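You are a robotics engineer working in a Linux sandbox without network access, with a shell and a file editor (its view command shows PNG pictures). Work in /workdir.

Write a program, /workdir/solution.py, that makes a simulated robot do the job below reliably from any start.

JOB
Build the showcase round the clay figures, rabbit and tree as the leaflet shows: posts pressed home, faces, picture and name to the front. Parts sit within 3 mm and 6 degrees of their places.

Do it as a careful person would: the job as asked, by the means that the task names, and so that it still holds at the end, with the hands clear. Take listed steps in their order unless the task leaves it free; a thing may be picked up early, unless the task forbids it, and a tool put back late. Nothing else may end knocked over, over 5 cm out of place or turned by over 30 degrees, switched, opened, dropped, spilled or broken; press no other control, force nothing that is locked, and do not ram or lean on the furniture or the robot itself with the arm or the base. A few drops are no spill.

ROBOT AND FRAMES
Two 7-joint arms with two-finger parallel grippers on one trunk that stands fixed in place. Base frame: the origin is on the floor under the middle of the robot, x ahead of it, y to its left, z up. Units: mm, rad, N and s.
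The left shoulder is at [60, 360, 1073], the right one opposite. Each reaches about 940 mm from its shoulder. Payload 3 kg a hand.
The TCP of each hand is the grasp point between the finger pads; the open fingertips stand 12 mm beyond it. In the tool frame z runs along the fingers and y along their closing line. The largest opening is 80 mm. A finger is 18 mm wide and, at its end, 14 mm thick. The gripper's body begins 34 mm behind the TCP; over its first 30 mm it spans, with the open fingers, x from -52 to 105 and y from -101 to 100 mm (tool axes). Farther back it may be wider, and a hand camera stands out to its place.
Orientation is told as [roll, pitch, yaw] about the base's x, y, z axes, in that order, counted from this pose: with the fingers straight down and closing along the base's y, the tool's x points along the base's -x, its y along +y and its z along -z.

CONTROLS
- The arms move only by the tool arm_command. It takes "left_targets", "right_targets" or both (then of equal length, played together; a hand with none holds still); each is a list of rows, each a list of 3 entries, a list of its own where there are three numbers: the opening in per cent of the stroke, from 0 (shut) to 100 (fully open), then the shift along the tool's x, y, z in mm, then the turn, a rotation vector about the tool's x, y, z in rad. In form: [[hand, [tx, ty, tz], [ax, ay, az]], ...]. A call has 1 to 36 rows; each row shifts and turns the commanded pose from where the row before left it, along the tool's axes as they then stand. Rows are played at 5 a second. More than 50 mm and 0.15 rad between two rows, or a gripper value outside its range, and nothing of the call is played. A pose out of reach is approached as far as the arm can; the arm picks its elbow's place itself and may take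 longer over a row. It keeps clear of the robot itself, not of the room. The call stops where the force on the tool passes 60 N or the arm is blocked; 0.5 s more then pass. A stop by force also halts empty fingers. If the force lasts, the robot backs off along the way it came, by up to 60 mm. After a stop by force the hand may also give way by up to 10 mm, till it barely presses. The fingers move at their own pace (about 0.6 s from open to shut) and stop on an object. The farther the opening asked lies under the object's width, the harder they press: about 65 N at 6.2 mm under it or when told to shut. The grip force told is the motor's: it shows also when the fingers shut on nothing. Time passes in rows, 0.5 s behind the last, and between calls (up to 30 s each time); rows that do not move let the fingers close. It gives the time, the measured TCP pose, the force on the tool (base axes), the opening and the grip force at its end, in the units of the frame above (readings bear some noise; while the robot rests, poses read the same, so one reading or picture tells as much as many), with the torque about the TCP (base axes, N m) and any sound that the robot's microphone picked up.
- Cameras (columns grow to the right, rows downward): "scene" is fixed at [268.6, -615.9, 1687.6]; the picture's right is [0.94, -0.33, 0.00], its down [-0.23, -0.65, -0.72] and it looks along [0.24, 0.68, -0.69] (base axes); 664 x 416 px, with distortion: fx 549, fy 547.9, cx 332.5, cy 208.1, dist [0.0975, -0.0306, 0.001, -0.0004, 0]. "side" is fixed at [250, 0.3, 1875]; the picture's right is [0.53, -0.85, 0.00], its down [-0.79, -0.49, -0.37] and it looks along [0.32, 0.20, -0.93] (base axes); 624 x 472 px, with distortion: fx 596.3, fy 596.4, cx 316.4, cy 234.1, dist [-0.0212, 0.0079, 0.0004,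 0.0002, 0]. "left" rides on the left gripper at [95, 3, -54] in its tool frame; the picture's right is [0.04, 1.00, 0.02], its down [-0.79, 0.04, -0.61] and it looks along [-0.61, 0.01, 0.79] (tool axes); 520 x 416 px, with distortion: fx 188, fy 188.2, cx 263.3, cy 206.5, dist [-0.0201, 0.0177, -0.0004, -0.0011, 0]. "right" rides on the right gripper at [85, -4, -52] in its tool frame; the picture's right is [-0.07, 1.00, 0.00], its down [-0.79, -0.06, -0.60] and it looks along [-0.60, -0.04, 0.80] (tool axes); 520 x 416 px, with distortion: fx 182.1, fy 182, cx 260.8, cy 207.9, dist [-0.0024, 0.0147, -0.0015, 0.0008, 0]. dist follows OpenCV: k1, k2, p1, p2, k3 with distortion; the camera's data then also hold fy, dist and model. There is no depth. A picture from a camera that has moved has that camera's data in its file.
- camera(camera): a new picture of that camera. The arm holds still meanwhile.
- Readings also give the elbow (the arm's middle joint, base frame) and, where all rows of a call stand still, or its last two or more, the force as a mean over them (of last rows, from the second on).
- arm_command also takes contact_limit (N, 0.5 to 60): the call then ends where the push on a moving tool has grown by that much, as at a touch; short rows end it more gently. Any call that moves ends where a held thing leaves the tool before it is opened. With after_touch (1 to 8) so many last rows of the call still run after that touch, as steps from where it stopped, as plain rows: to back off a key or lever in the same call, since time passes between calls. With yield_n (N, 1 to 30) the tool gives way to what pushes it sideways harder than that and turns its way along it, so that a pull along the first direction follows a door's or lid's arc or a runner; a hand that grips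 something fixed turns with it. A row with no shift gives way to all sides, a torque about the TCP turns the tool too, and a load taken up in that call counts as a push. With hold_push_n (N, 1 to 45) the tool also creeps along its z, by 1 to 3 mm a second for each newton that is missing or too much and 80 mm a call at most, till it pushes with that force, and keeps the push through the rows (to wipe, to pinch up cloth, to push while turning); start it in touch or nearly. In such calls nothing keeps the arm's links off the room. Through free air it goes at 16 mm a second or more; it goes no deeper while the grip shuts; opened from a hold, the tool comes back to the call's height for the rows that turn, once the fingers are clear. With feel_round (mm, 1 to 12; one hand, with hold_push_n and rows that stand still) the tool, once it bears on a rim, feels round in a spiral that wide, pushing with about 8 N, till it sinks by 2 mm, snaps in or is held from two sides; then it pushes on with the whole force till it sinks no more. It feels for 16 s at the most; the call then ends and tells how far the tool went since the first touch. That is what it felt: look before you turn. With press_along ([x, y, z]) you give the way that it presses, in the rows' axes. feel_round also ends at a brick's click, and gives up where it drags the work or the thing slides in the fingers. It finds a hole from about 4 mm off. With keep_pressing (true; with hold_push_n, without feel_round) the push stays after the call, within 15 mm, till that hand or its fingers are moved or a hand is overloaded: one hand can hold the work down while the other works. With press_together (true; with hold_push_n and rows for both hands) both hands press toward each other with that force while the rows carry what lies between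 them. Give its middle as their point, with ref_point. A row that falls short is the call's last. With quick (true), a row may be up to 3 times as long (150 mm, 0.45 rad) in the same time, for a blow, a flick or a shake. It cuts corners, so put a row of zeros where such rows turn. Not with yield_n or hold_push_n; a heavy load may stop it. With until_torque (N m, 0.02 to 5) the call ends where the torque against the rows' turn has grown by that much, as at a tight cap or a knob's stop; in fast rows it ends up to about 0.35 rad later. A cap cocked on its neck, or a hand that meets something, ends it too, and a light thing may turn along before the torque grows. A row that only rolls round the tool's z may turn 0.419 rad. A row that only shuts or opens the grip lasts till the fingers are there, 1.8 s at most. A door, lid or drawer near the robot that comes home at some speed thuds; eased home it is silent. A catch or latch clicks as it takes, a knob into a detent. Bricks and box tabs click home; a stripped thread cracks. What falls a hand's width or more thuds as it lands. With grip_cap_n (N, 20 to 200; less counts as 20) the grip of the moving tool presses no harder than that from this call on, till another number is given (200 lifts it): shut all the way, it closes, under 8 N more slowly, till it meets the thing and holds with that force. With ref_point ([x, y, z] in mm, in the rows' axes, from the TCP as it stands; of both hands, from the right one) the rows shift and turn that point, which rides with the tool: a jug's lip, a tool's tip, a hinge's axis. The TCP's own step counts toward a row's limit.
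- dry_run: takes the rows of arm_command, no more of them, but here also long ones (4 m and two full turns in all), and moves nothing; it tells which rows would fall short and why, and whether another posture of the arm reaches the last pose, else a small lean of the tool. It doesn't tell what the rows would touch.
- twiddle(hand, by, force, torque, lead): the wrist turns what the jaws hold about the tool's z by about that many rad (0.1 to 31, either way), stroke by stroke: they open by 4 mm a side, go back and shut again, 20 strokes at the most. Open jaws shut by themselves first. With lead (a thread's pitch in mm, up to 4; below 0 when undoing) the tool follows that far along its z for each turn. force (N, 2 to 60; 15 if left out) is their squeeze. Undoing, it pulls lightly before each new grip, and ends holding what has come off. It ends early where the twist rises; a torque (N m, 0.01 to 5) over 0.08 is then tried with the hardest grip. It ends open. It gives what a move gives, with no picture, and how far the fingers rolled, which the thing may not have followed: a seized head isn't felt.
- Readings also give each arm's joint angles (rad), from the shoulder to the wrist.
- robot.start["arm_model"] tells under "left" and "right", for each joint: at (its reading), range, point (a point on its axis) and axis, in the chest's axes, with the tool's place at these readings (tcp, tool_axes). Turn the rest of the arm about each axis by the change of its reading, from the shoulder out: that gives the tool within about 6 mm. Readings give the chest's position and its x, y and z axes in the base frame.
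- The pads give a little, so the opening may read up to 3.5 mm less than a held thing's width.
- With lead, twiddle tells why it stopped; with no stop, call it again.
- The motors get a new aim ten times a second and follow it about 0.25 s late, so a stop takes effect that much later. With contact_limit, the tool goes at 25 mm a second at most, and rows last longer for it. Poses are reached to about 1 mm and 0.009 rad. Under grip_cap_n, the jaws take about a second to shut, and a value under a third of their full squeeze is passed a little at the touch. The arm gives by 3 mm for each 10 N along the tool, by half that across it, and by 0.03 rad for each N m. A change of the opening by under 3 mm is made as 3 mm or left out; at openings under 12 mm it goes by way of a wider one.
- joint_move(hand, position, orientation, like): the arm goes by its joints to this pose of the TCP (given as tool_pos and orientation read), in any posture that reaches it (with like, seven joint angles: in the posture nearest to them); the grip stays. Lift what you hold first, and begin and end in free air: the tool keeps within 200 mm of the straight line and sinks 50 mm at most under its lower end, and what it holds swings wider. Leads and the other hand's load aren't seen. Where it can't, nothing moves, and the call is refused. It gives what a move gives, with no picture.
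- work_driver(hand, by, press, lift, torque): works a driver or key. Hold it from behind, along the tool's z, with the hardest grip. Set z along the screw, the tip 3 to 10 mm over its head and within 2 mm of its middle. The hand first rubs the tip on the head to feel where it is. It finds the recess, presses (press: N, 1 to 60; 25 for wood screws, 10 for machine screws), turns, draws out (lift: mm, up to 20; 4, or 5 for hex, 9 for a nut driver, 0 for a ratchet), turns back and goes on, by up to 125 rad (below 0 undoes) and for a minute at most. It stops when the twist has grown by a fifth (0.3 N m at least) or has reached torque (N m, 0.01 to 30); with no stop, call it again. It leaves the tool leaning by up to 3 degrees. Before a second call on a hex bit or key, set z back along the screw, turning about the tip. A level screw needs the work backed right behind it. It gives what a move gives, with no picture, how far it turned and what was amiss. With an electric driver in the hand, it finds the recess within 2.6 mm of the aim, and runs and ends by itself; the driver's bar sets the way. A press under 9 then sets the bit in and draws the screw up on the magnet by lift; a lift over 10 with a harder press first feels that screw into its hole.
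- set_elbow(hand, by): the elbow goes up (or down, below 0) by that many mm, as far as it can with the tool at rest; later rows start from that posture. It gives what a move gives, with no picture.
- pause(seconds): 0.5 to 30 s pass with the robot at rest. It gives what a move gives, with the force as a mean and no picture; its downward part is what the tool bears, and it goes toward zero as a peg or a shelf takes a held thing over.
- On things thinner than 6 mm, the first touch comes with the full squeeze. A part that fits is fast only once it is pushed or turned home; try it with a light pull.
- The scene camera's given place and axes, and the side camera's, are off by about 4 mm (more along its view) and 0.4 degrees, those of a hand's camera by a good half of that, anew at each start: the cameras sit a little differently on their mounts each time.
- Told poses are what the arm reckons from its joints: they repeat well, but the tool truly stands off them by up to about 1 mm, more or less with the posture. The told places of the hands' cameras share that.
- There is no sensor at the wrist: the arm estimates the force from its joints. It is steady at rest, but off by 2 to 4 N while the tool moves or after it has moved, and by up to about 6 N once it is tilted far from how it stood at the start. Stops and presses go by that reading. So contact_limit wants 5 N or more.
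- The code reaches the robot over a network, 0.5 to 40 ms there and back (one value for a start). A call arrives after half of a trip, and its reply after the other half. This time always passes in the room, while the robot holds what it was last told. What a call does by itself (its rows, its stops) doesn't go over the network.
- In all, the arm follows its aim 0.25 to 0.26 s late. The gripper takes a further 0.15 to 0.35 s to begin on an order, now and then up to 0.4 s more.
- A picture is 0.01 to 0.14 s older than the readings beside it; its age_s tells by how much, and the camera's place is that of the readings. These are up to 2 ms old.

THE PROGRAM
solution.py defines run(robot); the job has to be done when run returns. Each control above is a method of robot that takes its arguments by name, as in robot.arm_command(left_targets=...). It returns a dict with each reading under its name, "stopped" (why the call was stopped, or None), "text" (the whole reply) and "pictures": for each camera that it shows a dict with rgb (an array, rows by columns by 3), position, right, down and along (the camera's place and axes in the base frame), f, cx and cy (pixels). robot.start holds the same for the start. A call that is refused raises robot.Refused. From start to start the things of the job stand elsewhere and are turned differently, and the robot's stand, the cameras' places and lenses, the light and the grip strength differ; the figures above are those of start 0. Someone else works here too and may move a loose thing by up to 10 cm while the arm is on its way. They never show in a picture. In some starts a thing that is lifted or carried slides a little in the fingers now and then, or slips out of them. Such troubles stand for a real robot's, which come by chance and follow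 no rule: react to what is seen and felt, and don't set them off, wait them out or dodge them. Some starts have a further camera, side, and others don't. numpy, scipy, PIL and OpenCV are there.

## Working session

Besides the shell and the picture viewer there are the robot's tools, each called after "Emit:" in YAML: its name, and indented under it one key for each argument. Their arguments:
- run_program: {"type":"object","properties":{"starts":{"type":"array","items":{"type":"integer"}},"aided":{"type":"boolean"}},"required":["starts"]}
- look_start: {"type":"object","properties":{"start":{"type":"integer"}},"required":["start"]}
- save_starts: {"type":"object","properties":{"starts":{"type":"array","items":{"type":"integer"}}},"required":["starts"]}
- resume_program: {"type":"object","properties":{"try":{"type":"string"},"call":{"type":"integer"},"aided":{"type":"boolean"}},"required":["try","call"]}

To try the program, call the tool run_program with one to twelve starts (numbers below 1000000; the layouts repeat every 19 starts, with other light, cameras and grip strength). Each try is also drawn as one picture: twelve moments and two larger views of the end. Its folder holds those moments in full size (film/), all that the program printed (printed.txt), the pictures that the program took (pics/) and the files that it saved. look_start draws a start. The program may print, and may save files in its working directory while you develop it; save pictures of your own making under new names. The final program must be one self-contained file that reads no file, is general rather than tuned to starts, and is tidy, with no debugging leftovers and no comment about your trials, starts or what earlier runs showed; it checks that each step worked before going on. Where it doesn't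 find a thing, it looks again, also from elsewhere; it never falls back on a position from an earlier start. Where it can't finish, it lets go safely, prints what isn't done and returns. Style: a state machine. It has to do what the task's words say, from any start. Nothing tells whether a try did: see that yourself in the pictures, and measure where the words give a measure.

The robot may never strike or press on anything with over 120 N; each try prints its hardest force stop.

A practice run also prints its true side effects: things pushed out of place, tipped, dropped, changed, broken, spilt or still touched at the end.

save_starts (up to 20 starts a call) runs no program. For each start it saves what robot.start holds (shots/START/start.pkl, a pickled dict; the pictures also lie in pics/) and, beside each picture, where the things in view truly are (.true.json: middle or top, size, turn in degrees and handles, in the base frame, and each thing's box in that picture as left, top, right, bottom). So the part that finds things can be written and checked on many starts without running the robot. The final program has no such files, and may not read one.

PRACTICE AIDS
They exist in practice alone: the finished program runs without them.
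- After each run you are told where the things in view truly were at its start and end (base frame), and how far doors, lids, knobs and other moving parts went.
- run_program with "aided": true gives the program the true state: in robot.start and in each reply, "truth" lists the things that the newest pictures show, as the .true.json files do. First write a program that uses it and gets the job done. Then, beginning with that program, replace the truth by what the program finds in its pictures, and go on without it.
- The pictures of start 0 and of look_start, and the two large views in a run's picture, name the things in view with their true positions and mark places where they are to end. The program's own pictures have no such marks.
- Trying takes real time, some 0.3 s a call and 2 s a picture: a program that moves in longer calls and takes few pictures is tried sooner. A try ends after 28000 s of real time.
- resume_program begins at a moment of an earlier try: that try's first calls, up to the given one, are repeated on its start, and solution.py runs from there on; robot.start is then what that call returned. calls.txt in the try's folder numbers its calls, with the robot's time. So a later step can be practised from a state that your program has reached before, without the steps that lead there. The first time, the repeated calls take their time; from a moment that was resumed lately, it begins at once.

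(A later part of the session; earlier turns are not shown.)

Emit:
run_program:
  starts: [523,524,525,526,527,528,529,530,531,532]

```text
start 523: the program ran to its end; ended at 1631 s after 794 calls; force stops 0; side effects: none; picture: runs/032_start523/film.png
truly, at the start (base frame, mm): pink clay figure middle [672.0, 56.0, 796.0], turned 91.0 degrees; purple clay figure middle [494.0, 266.0, 796.0], turned 16.0 degrees; green clay tree middle [473.0, 129.0, 798.0], turned 73.0 degrees; white clay rabbit middle [498.0, 185.0, 781.0], turned 118.0 degrees; painted blue backdrop middle [686.0, 199.0, 808.0], turned -91.0 degrees; wide clear pane middle [641.0, 200.0, 808.0], turned -91.0 degrees; narrow clear pane middle [596.0, 200.0, 808.0], turned -91.0 degrees; narrow clear pane middle [551.0, 201.0, 808.0], turned -91.0 degrees; showcase lid middle [514.0, -203.0, 779.0], turned -115.0 degrees; gold name plate middle [619.0, -199.0, 772.0], turned 89.0 degrees; grooved corner post middle [679.0, -130.0, 819.0], turned -176.0 degrees; grooved corner post middle [679.0, -176.0, 819.0], turned 89.0 degrees; grooved corner post middle [678.0, -222.0, 819.0], turned -87.0 degrees; grooved corner post middle [678.0, -268.0, 819.0], turned 89.0 degrees; showcase leaflet middle [827.0, 60.0, 877.0], turned -94.0 degrees; red hat flower middle [741.0, 371.0, 762.0], turned -91.0 degrees
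truly, at the end (base frame, mm): pink clay figure middle [549.0, 47.0, 813.0], turned -92.0 degrees; purple clay figure middle [549.0, 6.0, 813.0], turned -91.0 degrees; green clay tree middle [578.0, -39.0, 815.0], turned 120.0 degrees; white clay rabbit middle [532.0, -39.0, 798.0], turned -90.0 degrees; painted blue backdrop middle [606.0, 4.0, 827.0], turned -91.0 degrees; wide clear pane middle [506.0, 6.0, 827.0], turned -91.0 degrees; narrow clear pane middle [558.0, 80.0, 827.0], turned -1.0 degrees; narrow clear pane middle [555.0, -70.0, 827.0], turned -1.0 degrees; showcase lid middle [557.0, 5.0, 890.0], turned -91.0 degrees; gold name plate middle [485.0, 6.0, 784.0], turned -91.0 degrees; grooved corner post middle [508.0, 81.0, 827.0], turned -91.0 degrees; grooved corner post middle [505.0, -69.0, 827.0], turned 89.0 degrees; grooved corner post middle [605.0, -70.0, 827.0], turned -92.0 degrees; grooved corner post middle [608.0, 79.0, 827.0], turned 179.0 degrees; pink doll bodice middle [679.0, 498.0, 769.0], turned -91.0 degrees; round doll plinth middle [724.0, 614.0, 804.0], turned -91.0 degrees
Setback: the right arm did not get there (stopped in row 12 (right hand): the held thing left the tool; the commanded pose is now the measured one)
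Setback: the right arm did not get there (stopped in row 32 (right hand): the held thing left the tool; the commanded pose is now the measured one)
Setback: the name plate seems to have been moved
Setback: the name plate was not found
The showcase is built.

start 524: the program ran to its end; ended at 1107 s after 548 calls; force stops 0; side effects: none; picture: runs/032_start524/film.png
truly, at the start (base frame, mm): pink clay figure middle [829.0, 0.0, 786.0], turned 97.0 degrees; purple clay figure middle [719.0, 171.0, 786.0], turned 73.0 degrees; green clay tree middle [674.0, 76.0, 788.0], turned 172.0 degrees; white clay rabbit middle [700.0, 129.0, 772.0], turned -112.0 degrees; painted blue backdrop middle [835.0, 101.0, 797.0], turned -102.0 degrees; wide clear pane middle [877.0, 92.0, 797.0], turned -102.0 degrees; narrow clear pane middle [793.0, 110.0, 797.0], turned -102.0 degrees; narrow clear pane middle [747.0, 120.0, 797.0], turned -102.0 degrees; showcase lid middle [635.0, -245.0, 769.0], turned 86.0 degrees; gold name plate middle [739.0, -270.0, 763.0], turned 78.0 degrees; grooved corner post middle [809.0, -216.0, 808.0], turned 78.0 degrees; grooved corner post middle [800.0, -259.0, 808.0], turned 78.0 degrees; grooved corner post middle [791.0, -302.0, 808.0], turned 78.0 degrees; grooved corner post middle [781.0, -345.0, 808.0], turned 78.0 degrees; folded teal t-shirt middle [667.0, -831.0, 767.0], turned -101.0 degrees; folded teal t-shirt middle [677.0, -829.0, 746.0], turned -103.0 degrees
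truly, at the end (base frame, mm): pink clay figure middle [724.0, -24.0, 802.0], turned -102.0 degrees; purple clay figure middle [715.0, -63.0, 802.0], turned -103.0 degrees; green clay tree middle [735.0, -111.0, 804.0], turned -178.0 degrees; white clay rabbit middle [692.0, -102.0, 788.0], turned -101.0 degrees; painted blue backdrop middle [769.0, -76.0, 816.0], turned -102.0 degrees; wide clear pane middle [675.0, -54.0, 816.0], turned -102.0 degrees; narrow clear pane middle [708.0, -135.0, 816.0], turned -12.0 degrees; narrow clear pane middle [738.0, 5.0, 816.0], turned -12.0 degrees; showcase lid middle [722.0, -64.0, 876.0], turned 78.0 degrees; gold name plate middle [655.0, -50.0, 774.0], turned -102.0 degrees; grooved corner post middle [754.0, -145.0, 816.0], turned 78.0 degrees; grooved corner post middle [661.0, -125.0, 816.0], turned 78.0 degrees; grooved corner post middle [784.0, -5.0, 816.0], turned 78.0 degrees; grooved corner post middle [690.0, 15.0, 816.0], turned 78.0 degrees; teal t-shirt middle [778.0, -584.0, 758.0], its own corners (two of the hem, then the upper outer ends) [[724.0, -596.0, 739.0], [783.0, -579.0, 738.0], [797.0, -651.0, 737.0], [759.0, -462.0, 738.0]], the middle of its top edge [830.0, -559.0, 738.0], 22% lying open; folded teal t-shirt middle [667.0, -831.0, 767.0], turned -101.0 degrees
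The showcase is built.

start 525: the program ran to its end; ended at 1147 s after 564 calls; force stops 0; side effects: none; picture: runs/032_start525/film.png
truly, at the start (base frame, mm): pink clay figure middle [821.0, -93.0, 793.0], turned -5.0 degrees; purple clay figure middle [691.0, 47.0, 793.0], turned 172.0 degrees; green clay tree middle [676.0, -13.0, 796.0], turned 155.0 degrees; white clay rabbit middle [672.0, 94.0, 779.0], turned -109.0 degrees; painted blue backdrop middle [822.0, 24.0, 805.0], turned -100.0 degrees; wide clear pane middle [864.0, 17.0, 805.0], turned -100.0 degrees; narrow clear pane middle [779.0, 32.0, 805.0], turned -100.0 degrees; narrow clear pane middle [737.0, 40.0, 805.0], turned -100.0 degrees; showcase lid middle [625.0, -344.0, 777.0], turned -80.0 degrees; gold name plate middle [736.0, -347.0, 771.0], turned 80.0 degrees; grooved corner post middle [804.0, -292.0, 816.0], turned -102.0 degrees; grooved corner post middle [797.0, -335.0, 816.0], turned 80.0 degrees; grooved corner post middle [789.0, -378.0, 816.0], turned 80.0 degrees; grooved corner post middle [781.0, -421.0, 816.0], turned 80.0 degrees; oblong showcase plinth middle [701.0, -142.0, 766.0], turned -100.0 degrees; showcase work board middle [728.0, -152.0, 758.0], turned -100.0 degrees
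truly, at the end (base frame, mm): pink clay figure middle [711.0, -104.0, 810.0], turned -102.0 degrees; purple clay figure middle [704.0, -144.0, 810.0], turned -100.0 degrees; green clay tree middle [724.0, -190.0, 812.0], turned 156.0 degrees; white clay rabbit middle [682.0, -181.0, 796.0], turned -100.0 degrees; painted blue backdrop middle [758.0, -154.0, 823.0], turned -101.0 degrees; wide clear pane middle [664.0, -136.0, 823.0], turned -101.0 degrees; narrow clear pane middle [697.0, -215.0, 823.0], turned -10.0 degrees; narrow clear pane middle [723.0, -74.0, 823.0], turned -11.0 degrees; showcase lid middle [712.0, -144.0, 884.0], turned -101.0 degrees; gold name plate middle [643.0, -132.0, 782.0], turned -101.0 degrees; grooved corner post middle [677.0, -66.0, 823.0], turned -100.0 degrees; grooved corner post middle [651.0, -206.0, 823.0], turned 79.0 degrees; grooved corner post middle [745.0, -223.0, 823.0], turned 79.0 degrees; grooved corner post middle [771.0, -83.0, 823.0], turned 80.0 degrees; teal t-shirt middle [784.0, -661.0, 766.0], its own corners (two of the hem, then the upper outer ends) [[731.0, -675.0, 747.0], [789.0, -656.0, 746.0], [805.0, -728.0, 745.0], [762.0, -540.0, 746.0]], the middle of its top edge [835.0, -635.0, 746.0], 22% lying open; folded teal t-shirt middle [681.0, -911.0, 775.0], turned -99.0 degrees
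Setback: the rabbit seems to have been moved
Setback: the pink figure seems to have been moved
The showcase is built.

start 526: the program ran to its end; ended at 1107 s after 585 calls; force stops 0; side effects: none; picture: runs/032_start526/film.png
truly, at the start (base frame, mm): pink clay figure middle [671.0, 28.0, 792.0], turned -153.0 degrees; purple clay figure middle [531.0, 224.0, 792.0], turned 125.0 degrees; green clay tree middle [509.0, 110.0, 794.0], turned 138.0 degrees; white clay rabbit middle [523.0, 178.0, 778.0], turned 81.0 degrees; painted blue backdrop middle [709.0, 130.0, 803.0], turned -100.0 degrees; wide clear pane middle [667.0, 137.0, 803.0], turned -100.0 degrees; narrow clear pane middle [626.0, 144.0, 803.0], turned -100.0 degrees; narrow clear pane middle [584.0, 151.0, 803.0], turned -100.0 degrees; showcase lid middle [474.0, -241.0, 776.0], turned -23.0 degrees; gold name plate middle [587.0, -229.0, 770.0], turned 80.0 degrees; grooved corner post middle [654.0, -174.0, 814.0], turned 169.0 degrees; grooved corner post middle [646.0, -216.0, 814.0], turned 80.0 degrees; grooved corner post middle [639.0, -259.0, 814.0], turned 80.0 degrees; grooved corner post middle [632.0, -301.0, 814.0], turned -9.0 degrees; oblong showcase plinth middle [551.0, -28.0, 765.0], turned -100.0 degrees; showcase work board middle [578.0, -37.0, 757.0], turned -100.0 degrees
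truly, at the end (base frame, mm): pink clay figure middle [560.0, 11.0, 808.0], turned -99.0 degrees; purple clay figure middle [553.0, -29.0, 808.0], turned -99.0 degrees; green clay tree middle [574.0, -73.0, 810.0], turned 78.0 degrees; white clay rabbit middle [532.0, -66.0, 794.0], turned -100.0 degrees; painted blue backdrop middle [606.0, -38.0, 821.0], turned -100.0 degrees; wide clear pane middle [515.0, -21.0, 821.0], turned -100.0 degrees; narrow clear pane middle [573.0, 39.0, 821.0], turned -10.0 degrees; narrow clear pane middle [549.0, -99.0, 821.0], turned -10.0 degrees; showcase lid middle [561.0, -29.0, 881.0], turned -100.0 degrees; gold name plate middle [495.0, -18.0, 781.0], turned -100.0 degrees; grooved corner post middle [527.0, 48.0, 821.0], turned 170.0 degrees; grooved corner post middle [502.0, -91.0, 821.0], turned 80.0 degrees; grooved corner post middle [595.0, -107.0, 821.0], turned 80.0 degrees; grooved corner post middle [619.0, 31.0, 821.0], turned -10.0 degrees; oblong showcase plinth middle [551.0, -28.0, 765.0], turned -100.0 degrees; showcase work board middle [578.0, -37.0, 757.0], turned -100.0 degrees
Setback: the rabbit seems to have been moved
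Setback: the right arm did not get there (it fell short)
Setback: the right arm did not get there (it fell short)
Setback: the right arm did not get there (it fell short)
Setback: the right arm did not get there (it fell short)
Setback: the right arm did not get there (it fell short)
Setback: the right arm did not get there (it fell short)
Setback: the right arm did not get there (it fell short)
Setback: the right arm did not get there (it fell short)
Setback: the right arm did not get there (it fell short)
Setback: the right arm did not get there (it fell short)
Setback: the right arm did not get there (it fell short)
Setback: the right arm did not get there (it fell short)
Not done: name plate

start 527: the program ran to its end; ended at 1012 s after 510 calls; force stops 0; side effects: none; picture: runs/032_start527/film.png
truly, at the start (base frame, mm): pink clay figure middle [720.0, -14.0, 803.0], turned -40.0 degrees; purple clay figure middle [556.0, 212.0, 803.0], turned 95.0 degrees; green clay tree middle [529.0, 114.0, 805.0], turned 92.0 degrees; white clay rabbit middle [531.0, 162.0, 788.0], turned -108.0 degrees; painted blue backdrop middle [735.0, 110.0, 815.0], turned -104.0 degrees; wide clear pane middle [690.0, 122.0, 815.0], turned -104.0 degrees; narrow clear pane middle [646.0, 133.0, 815.0], turned -104.0 degrees; narrow clear pane middle [601.0, 145.0, 815.0], turned -104.0 degrees; showcase lid middle [459.0, -267.0, 785.0], turned 99.0 degrees; gold name plate middle [571.0, -270.0, 778.0], turned 76.0 degrees; grooved corner post middle [648.0, -216.0, 826.0], turned 161.0 degrees; grooved corner post middle [637.0, -261.0, 826.0], turned 76.0 degrees; grooved corner post middle [625.0, -307.0, 826.0], turned -12.0 degrees;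 grooved corner post middle [614.0, -353.0, 826.0], turned -104.0 degrees; oblong showcase plinth middle [549.0, -48.0, 773.0], turned -104.0 degrees; showcase work board middle [577.0, -61.0, 764.0], turned -104.0 degrees
truly, at the end (base frame, mm): pink clay figure middle [564.0, -4.0, 820.0], turned -104.0 degrees; purple clay figure middle [554.0, -46.0, 820.0], turned -105.0 degrees; green clay tree middle [572.0, -97.0, 822.0], turned 150.0 degrees; white clay rabbit middle [526.0, -85.0, 805.0], turned -105.0 degrees; painted blue backdrop middle [611.0, -59.0, 835.0], turned -105.0 degrees; wide clear pane middle [511.0, -35.0, 835.0], turned -105.0 degrees; narrow clear pane middle [580.0, 27.0, 835.0], turned -15.0 degrees; narrow clear pane middle [541.0, -122.0, 835.0], turned -14.0 degrees; showcase lid middle [561.0, -47.0, 900.0], turned -105.0 degrees; gold name plate middle [490.0, -29.0, 791.0], turned -105.0 degrees; grooved corner post middle [630.0, 14.0, 835.0], turned 166.0 degrees; grooved corner post middle [492.0, -109.0, 835.0], turned 75.0 degrees; grooved corner post middle [531.0, 39.0, 835.0], turned -14.0 degrees; grooved corner post middle [591.0, -135.0, 835.0], turned -105.0 degrees; teal t-shirt middle [598.0, -572.0, 772.0], its own corners (two of the hem, then the upper outer ends) [[544.0, -582.0, 753.0], [603.0, -567.0, 751.0], [614.0, -640.0, 751.0], [584.0, -449.0, 751.0]], the middle of its top edge [651.0, -549.0, 752.0], 22% lying open; folded teal t-shirt middle [477.0, -814.0, 781.0], turned -103.0 degrees
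The showcase is built.

start 528: the program ran to its end; ended at 1042 s after 534 calls; force stops 0; side effects: none; picture: runs/032_start528/film.png
truly, at the start (base frame, mm): pink clay figure middle [508.0, 121.0, 785.0], turned 100.0 degrees; purple clay figure middle [675.0, -19.0, 785.0], turned 125.0 degrees; green clay tree middle [519.0, 51.0, 787.0], turned -171.0 degrees; white clay rabbit middle [519.0, 181.0, 770.0], turned 150.0 degrees; painted blue backdrop middle [713.0, 92.0, 798.0], turned -93.0 degrees; wide clear pane middle [667.0, 94.0, 798.0], turned -93.0 degrees; narrow clear pane middle [621.0, 97.0, 798.0], turned -93.0 degrees; narrow clear pane middle [575.0, 99.0, 798.0], turned -93.0 degrees; showcase lid middle [533.0, -305.0, 768.0], turned -80.0 degrees; gold name plate middle [627.0, -314.0, 761.0], turned 87.0 degrees; grooved corner post middle [692.0, -245.0, 809.0], turned -91.0 degrees; grooved corner post middle [689.0, -292.0, 809.0], turned -1.0 degrees; grooved corner post middle [687.0, -339.0, 809.0], turned 87.0 degrees; grooved corner post middle [684.0, -386.0, 809.0], turned 87.0 degrees; red hat flower middle [771.0, 253.0, 750.0], turned -93.0 degrees; apple doll arm middle [698.0, 308.0, 754.0], turned -93.0 degrees
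truly, at the end (base frame, mm): pink clay figure middle [565.0, -58.0, 803.0], turned -93.0 degrees; purple clay figure middle [562.0, -99.0, 803.0], turned -94.0 degrees; green clay tree middle [591.0, -147.0, 805.0], turned -128.0 degrees; white clay rabbit middle [544.0, -145.0, 787.0], turned -93.0 degrees; painted blue backdrop middle [621.0, -104.0, 817.0], turned -93.0 degrees; wide clear pane middle [519.0, -98.0, 817.0], turned -93.0 degrees; narrow clear pane middle [565.0, -177.0, 817.0], turned -3.0 degrees; narrow clear pane middle [574.0, -24.0, 817.0], turned -3.0 degrees; showcase lid middle [570.0, -100.0, 882.0], turned -93.0 degrees; gold name plate middle [497.0, -96.0, 773.0], turned -93.0 degrees; grooved corner post middle [617.0, -180.0, 817.0], turned -94.0 degrees; grooved corner post middle [515.0, -174.0, 817.0], turned -3.0 degrees; grooved corner post middle [523.0, -21.0, 817.0], turned 87.0 degrees; grooved corner post middle [626.0, -26.0, 817.0], turned 87.0 degrees; teal t-shirt middle [712.0, -604.0, 754.0], its own corners (two of the hem, then the upper outer ends) [[660.0, -624.0, 735.0], [716.0, -598.0, 734.0], [741.0, -667.0, 733.0], [674.0, -487.0, 734.0]], the middle of its top edge [759.0, -571.0, 734.0], 22% lying open; round doll plinth middle [765.0, 500.0, 792.0], turned -93.0 degrees
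Setback: the wide pane slipped out of the fingers
The showcase is built.

start 529: the program ran to its end; ended at 967 s after 500 calls; force stops 0; side effects: none; picture: runs/032_start529/film.png
truly, at the start (base frame, mm): pink clay figure middle [549.0, 244.0, 802.0], turned -178.0 degrees; purple clay figure middle [752.0, 138.0, 802.0], turned -69.0 degrees; green clay tree middle [546.0, 192.0, 805.0], turned 47.0 degrees; white clay rabbit middle [554.0, 287.0, 787.0], turned 156.0 degrees; painted blue backdrop middle [755.0, 261.0, 815.0], turned -86.0 degrees; wide clear pane middle [709.0, 258.0, 815.0], turned -86.0 degrees; narrow clear pane middle [663.0, 255.0, 815.0], turned -86.0 degrees; narrow clear pane middle [617.0, 252.0, 815.0], turned -86.0 degrees; showcase lid middle [595.0, -157.0, 785.0], turned 95.0 degrees; gold name plate middle [702.0, -146.0, 775.0], turned 90.0 degrees; grooved corner post middle [776.0, -76.0, 826.0], turned 99.0 degrees; grooved corner post middle [779.0, -123.0, 826.0], turned -91.0 degrees; grooved corner post middle [782.0, -170.0, 826.0], turned 10.0 degrees; grooved corner post middle [785.0, -217.0, 826.0], turned 94.0 degrees; oblong showcase plinth middle [628.0, 52.0, 773.0], turned -86.0 degrees; showcase work board middle [659.0, 49.0, 764.0], turned -86.0 degrees
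truly, at the end (base frame, mm): pink clay figure middle [629.0, 96.0, 820.0], turned -87.0 degrees; purple clay figure middle [632.0, 53.0, 820.0], turned -87.0 degrees; green clay tree middle [666.0, 10.0, 822.0], turned 116.0 degrees; white clay rabbit middle [619.0, 6.0, 804.0], turned -87.0 degrees; painted blue backdrop middle [691.0, 57.0, 834.0], turned -86.0 degrees; wide clear pane middle [588.0, 49.0, 834.0], turned -86.0 degrees; narrow clear pane middle [644.0, -24.0, 834.0], turned 4.0 degrees; narrow clear pane middle [635.0, 130.0, 834.0], turned 4.0 degrees; showcase lid middle [640.0, 54.0, 899.0], turned 94.0 degrees; gold name plate middle [566.0, 49.0, 790.0], turned -86.0 degrees; grooved corner post middle [686.0, 133.0, 834.0], turned 94.0 degrees; grooved corner post middle [696.0, -20.0, 834.0], turned -86.0 degrees; grooved corner post middle [593.0, -27.0, 834.0], turned 4.0 degrees; grooved corner post middle [583.0, 127.0, 834.0], turned 94.0 degrees; yellow doll collar middle [795.0, 498.0, 764.0], turned -86.0 degrees; red hat flower middle [794.0, 436.0, 766.0], turned -86.0 degrees
The showcase is built.

start 530: the program ran to its end; ended at 1062 s after 543 calls; force stops 0; side effects: none; picture: runs/032_start530/film.png
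truly, at the start (base frame, mm): pink clay figure middle [678.0, 204.0, 784.0], turned -22.0 degrees; purple clay figure middle [474.0, 278.0, 784.0], turned -163.0 degrees; green clay tree middle [494.0, 232.0, 786.0], turned -89.0 degrees; white clay rabbit middle [504.0, 341.0, 769.0], turned 93.0 degrees; painted blue backdrop middle [682.0, 324.0, 796.0], turned -83.0 degrees; wide clear pane middle [637.0, 319.0, 796.0], turned -83.0 degrees; narrow clear pane middle [592.0, 314.0, 796.0], turned -83.0 degrees; narrow clear pane middle [548.0, 309.0, 796.0], turned -83.0 degrees; showcase lid middle [558.0, -116.0, 767.0], turned 114.0 degrees; gold name plate middle [680.0, -63.0, 757.0], turned 100.0 degrees; grooved corner post middle [717.0, -3.0, 807.0], turned 97.0 degrees; grooved corner post middle [723.0, -49.0, 807.0], turned -89.0 degrees; grooved corner post middle [728.0, -94.0, 807.0], turned 97.0 degrees; grooved corner post middle [733.0, -140.0, 807.0], turned 179.0 degrees; apple doll arm middle [634.0, 544.0, 753.0], turned -83.0 degrees; red hat flower middle [714.0, 504.0, 750.0], turned -83.0 degrees
truly, at the end (base frame, mm): pink clay figure middle [565.0, 158.0, 801.0], turned -82.0 degrees; purple clay figure middle [570.0, 116.0, 801.0], turned -84.0 degrees; green clay tree middle [605.0, 76.0, 803.0], turned -45.0 degrees; white clay rabbit middle [560.0, 71.0, 786.0], turned -83.0 degrees; painted blue backdrop middle [627.0, 122.0, 815.0], turned -83.0 degrees; wide clear pane middle [528.0, 111.0, 815.0], turned -83.0 degrees; narrow clear pane middle [569.0, 191.0, 815.0], turned 7.0 degrees; narrow clear pane middle [586.0, 42.0, 815.0], turned 7.0 degrees; showcase lid middle [577.0, 117.0, 879.0], turned 97.0 degrees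; gold name plate middle [506.0, 109.0, 772.0], turned -83.0 degrees; grooved corner post middle [537.0, 37.0, 815.0], turned 97.0 degrees; grooved corner post middle [519.0, 185.0, 815.0], turned -83.0 degrees; grooved corner post middle [636.0, 48.0, 815.0], turned 96.0 degrees; grooved corner post middle [618.0, 197.0, 815.0], turned -84.0 degrees; apple doll arm middle [634.0, 544.0, 753.0], turned -83.0 degrees; pink doll bodice middle [637.0, 621.0, 757.0], turned -83.0 degrees
The showcase is built.

start 531: the program ran to its end; ended at 1067 s after 523 calls; force stops 0; side effects: none; picture: runs/032_start531/film.png
truly, at the start (base frame, mm): pink clay figure middle [515.0, 372.0, 795.0], turned -152.0 degrees; purple clay figure middle [487.0, 342.0, 795.0], turned -70.0 degrees; green clay tree middle [514.0, 273.0, 797.0], turned -48.0 degrees; white clay rabbit middle [705.0, 279.0, 781.0], turned -29.0 degrees; painted blue backdrop middle [648.0, 375.0, 807.0], turned -75.0 degrees; wide clear pane middle [690.0, 386.0, 807.0], turned -75.0 degrees; narrow clear pane middle [606.0, 364.0, 807.0], turned -75.0 degrees; narrow clear pane middle [564.0, 353.0, 807.0], turned -75.0 degrees; showcase lid middle [607.0, -44.0, 779.0], turned -114.0 degrees; gold name plate middle [729.0, -2.0, 772.0], turned 105.0 degrees; grooved corner post middle [768.0, 78.0, 818.0], turned 16.0 degrees; grooved corner post middle [779.0, 35.0, 818.0], turned 105.0 degrees; grooved corner post middle [791.0, -8.0, 818.0], turned 13.0 degrees; grooved corner post middle [802.0, -50.0, 818.0], turned 105.0 degrees; oblong showcase plinth middle [610.0, 171.0, 768.0], turned -75.0 degrees; showcase work board middle [639.0, 173.0, 759.0], turned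 -75.0 degrees
truly, at the end (base frame, mm): pink clay figure middle [605.0, 211.0, 812.0], turned -76.0 degrees; purple clay figure middle [614.0, 172.0, 812.0], turned -75.0 degrees; green clay tree middle [653.0, 139.0, 814.0], turned -20.0 degrees; white clay rabbit middle [610.0, 127.0, 797.0], turned -77.0 degrees; painted blue backdrop middle [668.0, 186.0, 825.0], turned -75.0 degrees; wide clear pane middle [575.0, 162.0, 825.0], turned -75.0 degrees; narrow clear pane middle [603.0, 244.0, 825.0], turned 15.0 degrees; narrow clear pane middle [639.0, 104.0, 825.0], turned 15.0 degrees; showcase lid middle [621.0, 174.0, 887.0], turned 105.0 degrees; gold name plate middle [554.0, 157.0, 784.0], turned -76.0 degrees; grooved corner post middle [557.0, 232.0, 825.0], turned 15.0 degrees; grooved corner post middle [593.0, 92.0, 825.0], turned 104.0 degrees; grooved corner post middle [686.0, 116.0, 825.0], turned 14.0 degrees; grooved corner post middle [650.0, 256.0, 825.0], turned 104.0 degrees; apple doll arm middle [614.0, 606.0, 766.0], turned -75.0 degrees; red hat flower middle [699.0, 578.0, 763.0], turned -75.0 degrees
The showcase is built.

start 532: the program ran to its end; ended at 1010 s after 514 calls; force stops 0; side effects: none; picture: runs/032_start532/film.png
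truly, at the start (base frame, mm): pink clay figure middle [745.0, 222.0, 792.0], turned 80.0 degrees; purple clay figure middle [509.0, 313.0, 792.0], turned -126.0 degrees; green clay tree middle [503.0, 264.0, 795.0], turned 67.0 degrees; white clay rabbit middle [472.0, 389.0, 777.0], turned 164.0 degrees; painted blue backdrop middle [648.0, 360.0, 805.0], turned -77.0 degrees; wide clear pane middle [693.0, 370.0, 805.0], turned -77.0 degrees; narrow clear pane middle [604.0, 349.0, 805.0], turned -77.0 degrees; narrow clear pane middle [560.0, 338.0, 805.0], turned -77.0 degrees; showcase lid middle [606.0, -62.0, 775.0], turned -159.0 degrees; gold name plate middle [725.0, -38.0, 768.0], turned 103.0 degrees; grooved corner post middle [768.0, 45.0, 816.0], turned 6.0 degrees; grooved corner post middle [778.0, 0.0, 816.0], turned -82.0 degrees; grooved corner post middle [789.0, -46.0, 816.0], turned 103.0 degrees; grooved corner post middle [800.0, -91.0, 816.0], turned 103.0 degrees; oblong showcase plinth middle [603.0, 146.0, 763.0], turned -77.0 degrees; teal t-shirt middle [890.0, -295.0, 762.0], its own corners (two of the hem, then the upper outer ends) [[847.0, -329.0, 743.0], [893.0, -288.0, 742.0], [936.0, -347.0, 741.0], [821.0, -193.0, 741.0]], the middle of its top edge [926.0, -250.0, 742.0], 22% lying open
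truly, at the end (base frame, mm): pink clay figure middle [597.0, 188.0, 810.0], turned -77.0 degrees; purple clay figure middle [607.0, 146.0, 810.0], turned -77.0 degrees; green clay tree middle [646.0, 111.0, 812.0], turned 96.0 degrees; white clay rabbit middle [601.0, 99.0, 795.0], turned -77.0 degrees; painted blue backdrop middle [663.0, 159.0, 824.0], turned -77.0 degrees; wide clear pane middle [565.0, 137.0, 824.0], turned -77.0 degrees; narrow clear pane middle [632.0, 74.0, 824.0], turned 13.0 degrees; narrow clear pane middle [597.0, 222.0, 824.0], turned 13.0 degrees; showcase lid middle [615.0, 148.0, 888.0], turned 103.0 degrees; gold name plate middle [543.0, 132.0, 780.0], turned -77.0 degrees; grooved corner post middle [582.0, 63.0, 824.0], turned 13.0 degrees; grooved corner post middle [547.0, 211.0, 824.0], turned 14.0 degrees; grooved corner post middle [681.0, 86.0, 824.0], turned -167.0 degrees; grooved corner post middle [646.0, 234.0, 824.0], turned 103.0 degrees; apple doll arm middle [621.0, 588.0, 760.0], turned -77.0 degrees; pink doll bodice middle [615.0, 662.0, 764.0], turned -77.0 degrees
The showcase is built.
```

```bash
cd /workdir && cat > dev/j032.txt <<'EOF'
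523: pink [549.0, 47.0, 813.0] -92; purple [549.0, 6.0, 813.0] -91; tree [578.0, -39.0, 815.0] 120; rabbit [532.0, -39.0, 798.0] -90; backdrop [606.0, 4.0, 827.0] -91; wide [506.0, 6.0, 827.0] -91; narrow [558.0, 80.0, 827.0] -1; narrow [555.0, -70.0, 827.0] -1; lid [557.0, 5.0, 890.0] -91; plate [485.0, 6.0, 784.0] -91; post [508.0, 81.0, 827.0] -91; post [505.0, -69.0, 827.0] 89; post [605.0, -70.0, 827.0] -92; post [608.0, 79.0, 827.0] 179
524: pink [724.0, -24.0, 802.0] -102; purple [715.0, -63.0, 802.0] -103; tree [735.0, -111.0, 804.0] -178; rabbit [692.0, -102.0, 788.0] -101; backdrop [769.0, -76.0, 816.0] -102; wide [675.0, -54.0, 816.0] -102; narrow [708.0, -135.0, 816.0] -12; narrow [738.0, 5.0, 816.0] -12; lid [722.0, -64.0, 876.0] 78; plate [655.0, -50.0, 774.0] -102; post [754.0, -145.0, 816.0] 78; post [661.0, -125.0, 816.0] 78; post [784.0, -5.0, 816.0] 78; post [690.0, 15.0, 816.0] 78
525: pink [711.0, -104.0, 810.0] -102; purple [704.0, -144.0, 810.0] -100; tree [724.0, -190.0, 812.0] 156; rabbit [682.0, -181.0, 796.0] -100; backdrop [758.0, -154.0, 823.0] -101; wide [664.0, -136.0, 823.0] -101; narrow [697.0, -215.0, 823.0] -10; narrow [723.0, -74.0, 823.0] -11; lid [712.0, -144.0, 884.0] -101; plate [643.0, -132.0, 782.0] -101; post [677.0, -66.0, 823.0] -100; post [651.0, -206.0, 823.0] 79; post [745.0, -223.0, 823.0] 79; post [771.0, -83.0, 823.0] 80
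526: pink [560.0, 11.0, 808.0] -99; purple [553.0, -29.0, 808.0] -99; tree [574.0, -73.0, 810.0] 78; rabbit [532.0, -66.0, 794.0] -100; backdrop [606.0, -38.0, 821.0] -100; wide [515.0, -21.0, 821.0] -100; narrow [573.0, 39.0, 821.0] -10; narrow [549.0, -99.0, 821.0] -10; lid [561.0, -29.0, 881.0] -100; plate [495.0, -18.0, 781.0] -100; post [527.0, 48.0, 821.0] 170; post [502.0, -91.0, 821.0] 80; post [595.0, -107.0, 821.0] 80; post [619.0, 31.0, 821.0] -10
527: pink [564.0, -4.0, 820.0] -104; purple [554.0, -46.0, 820.0] -105; tree [572.0, -97.0, 822.0] 150; rabbit [526.0, -85.0, 805.0] -105; backdrop [611.0, -59.0, 835.0] -105; wide [511.0, -35.0, 835.0] -105; narrow [580.0, 27.0, 835.0] -15; narrow [541.0, -122.0, 835.0] -14; lid [561.0, -47.0, 900.0] -105; plate [490.0, -29.0, 791.0] -105; post [630.0, 14.0, 835.0] 166; post [492.0, -109.0, 835.0] 75; post [531.0, 39.0, 835.0] -14; post [591.0, -135.0, 835.0] -105
528: pink [565.0, -58.0, 803.0] -93; purple [562.0, -99.0, 803.0] -94; tree [591.0, -147.0, 805.0] -128; rabbit [544.0, -145.0, 787.0] -93; backdrop [621.0, -104.0, 817.0] -93; wide [519.0, -98.0, 817.0] -93; narrow [565.0, -177.0, 817.0] -3; narrow [574.0, -24.0, 817.0] -3; lid [570.0, -100.0, 882.0] -93; plate [497.0, -96.0, 773.0] -93; post [617.0, -180.0, 817.0] -94; post [515.0, -174.0, 817.0] -3; post [523.0, -21.0, 817.0] 87; post [626.0, -26.0, 817.0] 87
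529: pink [629.0, 96.0, 820.0] -87; purple [632.0, 53.0, 820.0] -87; tree [666.0, 10.0, 822.0] 116; rabbit [619.0, 6.0, 804.0] -87; backdrop [691.0, 57.0, 834.0] -86; wide [588.0, 49.0, 834.0] -86; narrow [644.0, -24.0, 834.0] 4; narrow [635.0, 130.0, 834.0] 4; lid [640.0, 54.0, 899.0] 94; plate [566.0, 49.0, 790.0] -86; post [686.0, 133.0, 834.0] 94; post [696.0, -20.0, 834.0] -86; post [593.0, -27.0, 834.0] 4; post [583.0, 127.0, 834.0] 94
530: pink [565.0, 158.0, 801.0] -82; purple [570.0, 116.0, 801.0] -84; tree [605.0, 76.0, 803.0] -45; rabbit [560.0, 71.0, 786.0] -83; backdrop [627.0, 122.0, 815.0] -83; wide [528.0, 111.0, 815.0] -83; narrow [569.0, 191.0, 815.0] 7; narrow [586.0, 42.0, 815.0] 7; lid [577.0, 117.0, 879.0] 97; plate [506.0, 109.0, 772.0] -83; post [537.0, 37.0, 815.0] 97; post [519.0, 185.0, 815.0] -83; post [636.0, 48.0, 815.0] 96; post [618.0, 197.0, 815.0] -84
531: pink [605.0, 211.0, 812.0] -76; purple [614.0, 172.0, 812.0] -75; tree [653.0, 139.0, 814.0] -20; rabbit [610.0, 127.0, 797.0] -77; backdrop [668.0, 186.0, 825.0] -75; wide [575.0, 162.0, 825.0] -75; narrow [603.0, 244.0, 825.0] 15; narrow [639.0, 104.0, 825.0] 15; lid [621.0, 174.0, 887.0] 105; plate [554.0, 157.0, 784.0] -76; post [557.0, 232.0, 825.0] 15; post [593.0, 92.0, 825.0] 104; post [686.0, 116.0, 825.0] 14; post [650.0, 256.0, 825.0] 104
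532: pink [597.0, 188.0, 810.0] -77; purple [607.0, 146.0, 810.0] -77; tree [646.0, 111.0, 812.0] 96; rabbit [601.0, 99.0, 795.0] -77; backdrop [663.0, 159.0, 824.0] -77; wide [565.0, 137.0, 824.0] -77; narrow [632.0, 74.0, 824.0] 13; narrow [597.0, 222.0, 824.0] 13; lid [615.0, 148.0, 888.0] 103; plate [543.0, 132.0, 780.0] -77; post [582.0, 63.0, 824.0] 13; post [547.0, 211.0, 824.0] 14; post [681.0, 86.0, 824.0] -167; post [646.0, 234.0, 824.0] 103
EOF
python dev/judge.py dev/j032.txt; ls runs/032_start526; tail -120 runs/032_start526/calls.txt | cut -c1-220
```

```text
523 k 0.998 pink 0.4/-14/-1 purple 0.8/-14/+0 tree 0.4/-12/- rabbit 1.1/-29/+1 backdrop 0.5/+0/+0 wide 0.6/+0/+0 narrow 0.1/+0/+0 narrow 0.4/+0/+0 lid 0.6/+63/+0 plate 0.7/-43/+0 post 0.0/+0/+0 post 0.4/+0/+0 post 0.5/+0/-1 post 0.3/+0/+0
524 k 0.955 pink 0.9/-15/-0 purple 0.5/-15/-1 tree 1.1/-13/- rabbit 0.5/-29/+1 backdrop 1.1/+0/-0 wide 1.2/+0/-0 narrow 0.6/+0/-0 narrow 0.9/+0/-0 lid 1.0/+63/-0 plate 0.8/-44/-0 post 0.1/+0/-0 post 0.3/+0/-0 post 0.3/+0/-0 post 0.4/+0/-0
525 k 0.951 pink 0.3/-14/-2 purple 1.0/-14/+0 tree 0.6/-12/- rabbit 0.7/-28/+0 backdrop 0.9/+0/-1 wide 0.3/+0/-1 narrow 1.1/+0/+0 narrow 1.0/+0/-1 lid 1.1/+64/-1 plate 0.7/-43/-1 post 0.3/+0/+0 post 0.3/+0/-1 post 0.3/+0/-1 post 0.3/+0/+0
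526 k 0.938 pink 0.7/-14/+1 purple 0.7/-14/+1 tree 1.0/-12/- rabbit 0.7/-29/+0 backdrop 0.9/+0/+0 wide 0.7/+0/+0 narrow 0.5/+0/+0 narrow 0.5/+0/+0 lid 0.8/+64/+0 plate 0.8/-43/+0 post 0.3/+0/+0 post 0.3/+0/+0 post 0.4/+0/+0 post 0.4/+0/+0
527 k 1.023 pink 0.1/-15/+1 purple 1.0/-15/-0 tree 0.6/-13/- rabbit 0.9/-29/-0 backdrop 1.7/+0/-0 wide 0.5/+0/-0 narrow 0.6/+0/-0 narrow 0.6/+0/+1 lid 0.7/+64/-0 plate 0.3/-43/-0 post 0.4/+0/+1 post 0.1/+0/-0 post 0.4/+0/+1 post 0.1/+0/-0
528 k 1.025 pink 1.3/-14/+0 purple 0.8/-14/-1 tree 0.8/-12/- rabbit 1.0/-29/+0 backdrop 1.0/+0/+0 wide 0.6/+0/+0 narrow 1.0/+0/+0 narrow 0.7/+0/+0 lid 0.4/+63/+0 plate 0.5/-43/+0 post 0.3/+0/-1 post 0.3/+0/+0 post 0.4/+0/+0 post 0.4/+0/+0
529 k 1.028 pink 0.5/-14/-1 purple 0.8/-14/-1 tree 1.1/-12/- rabbit 0.6/-29/-1 backdrop 0.5/+0/+0 wide 1.0/+0/+0 narrow 0.6/+0/+0 narrow 0.5/+0/+0 lid 0.9/+63/+0 plate 0.6/-43/+0 post 0.5/+0/+0 post 0.4/+0/+0 post 0.2/+0/+0 post 0.3/+0/+0
530 k 0.997 pink 0.7/-14/+1 purple 0.5/-14/-1 tree 0.5/-12/- rabbit 0.5/-29/+0 backdrop 0.7/+0/+0 wide 0.2/+0/+0 narrow 0.4/+0/+0 narrow 0.6/+0/+0 lid 0.6/+64/+0 plate 0.8/-43/+0 post 0.4/+0/+0 post 0.1/+0/+0 post 0.4/+0/-1 post 0.1/+0/-1
531 k 0.963 pink 1.1/-14/-0 purple 0.1/-14/+1 tree 0.9/-11/- rabbit 0.8/-29/-1 backdrop 0.1/+0/+1 wide 0.1/+0/+1 narrow 0.5/+0/+1 narrow 0.5/+0/+1 lid 0.5/+64/+1 plate 0.5/-43/-0 post 0.1/+0/+1 post 0.1/+0/-0 post 0.1/+0/-0 post 0.1/+0/-0
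532 k 1.015 pink 0.7/-14/-0 purple 1.1/-14/-0 tree 0.8/-12/- rabbit 0.9/-29/-0 backdrop 1.2/+0/-0 wide 0.4/+0/-0 narrow 0.7/+0/-0 narrow 0.7/+0/-0 lid 1.1/+63/-0 plate 0.3/-43/-0 post 0.2/+0/-0 post 0.2/+0/+1 post 0.2/+0/-0 post 0.2/+0/-0
calls.txt
film
film.png
pics
printed.txt
solution.py
466 914.6 s camera
467 918.8 s arm_command
468 918.8 s camera
469 918.9 s dry_run
470 921.7 s arm_command
471 921.7 s camera
472 923.1 s arm_command
473 925.0 s arm_command
474 925.7 s arm_command
475 927.1 s arm_command
476 929.4 s arm_command
477 930.3 s arm_command
478 930.4 s camera
479 935.6 s arm_command
480 935.7 s camera
481 936.8 s arm_command
482 938.5 s arm_command
483 940.9 s arm_command
484 942.0 s arm_command
485 942.7 s arm_command
486 943.8 s arm_command
487 945.6 s arm_command
488 948.9 s arm_command
489 949.0 s camera
490 953.1 s arm_command
491 953.2 s camera
492 958.0 s arm_command
493 959.7 s arm_command
494 962.7 s joint_move
495 964.5 s arm_command
496 968.6 s arm_command
497 968.6 s camera
498 971.2 s arm_command
499 971.2 s camera
500 978.8 s arm_command
501 978.9 s camera
502 982.8 s arm_command
503 982.9 s camera
504 987.6 s arm_command
505 987.6 s camera
506 988.0 s dry_run
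507 994.9 s arm_command
508 995.0 s camera
509 996.1 s arm_command
510 998.0 s arm_command
511 998.8 s arm_command
512 1000.6 s arm_command
513 1002.9 s arm_command
514 1003.9 s arm_command
515 1003.9 s camera
516 1011.7 s arm_command
517 1012.4 s arm_command
518 1012.5 s camera
519 1013.4 s arm_command
520 1015.1 s arm_command
521 1016.5 s arm_command
522 1017.2 s arm_command
523 1018.4 s arm_command
524 1020.1 s arm_command
525 1027.2 s arm_command
526 1027.3 s camera
527 1031.2 s arm_command
528 1031.3 s camera
529 1036.0 s arm_command
530 1036.1 s camera
531 1036.8 s dry_run
532 1046.5 s arm_command
533 1046.5 s camera
534 1047.7 s arm_command
535 1049.4 s arm_command
536 1050.2 s arm_command
537 1052.0 s arm_command
538 1054.3 s arm_command
539 1055.3 s arm_command
540 1055.3 s camera
541 1060.3 s arm_command
542 1060.3 s camera
543 1061.4 s arm_command
544 1063.1 s arm_command
545 1064.1 s arm_command
546 1065.4 s arm_command
547 1067.7 s arm_command
548 1068.9 s arm_command
549 1069.6 s arm_command
550 1070.9 s arm_command
551 1073.5 s arm_command
552 1075.9 s arm_command
553 1076.6 s arm_command
554 1077.6 s arm_command
555 1078.9 s arm_command
556 1079.6 s arm_command
557 1080.6 s arm_command
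558 1081.7 s arm_command
559 1082.4 s arm_command
560 1083.3 s arm_command
561 1084.5 s arm_command
562 1085.2 s arm_command
563 1086.2 s arm_command
564 1087.3 s arm_command
565 1088.0 s arm_command
566 1089.0 s arm_command
567 1090.1 s arm_command
568 1090.8 s arm_command
569 1091.8 s arm_command
570 1092.9 s arm_command
571 1093.6 s arm_command
572 1094.6 s arm_command
573 1095.7 s arm_command
574 1096.4 s arm_command
575 1097.4 s arm_command
576 1098.5 s arm_command
577 1099.2 s arm_command
578 1100.2 s arm_command
579 1101.3 s arm_command
580 1102.0 s arm_command
581 1103.0 s arm_command
582 1104.1 s arm_command
583 1104.8 s arm_command
584 1105.8 s arm_command
585 1106.7 s arm_command
```

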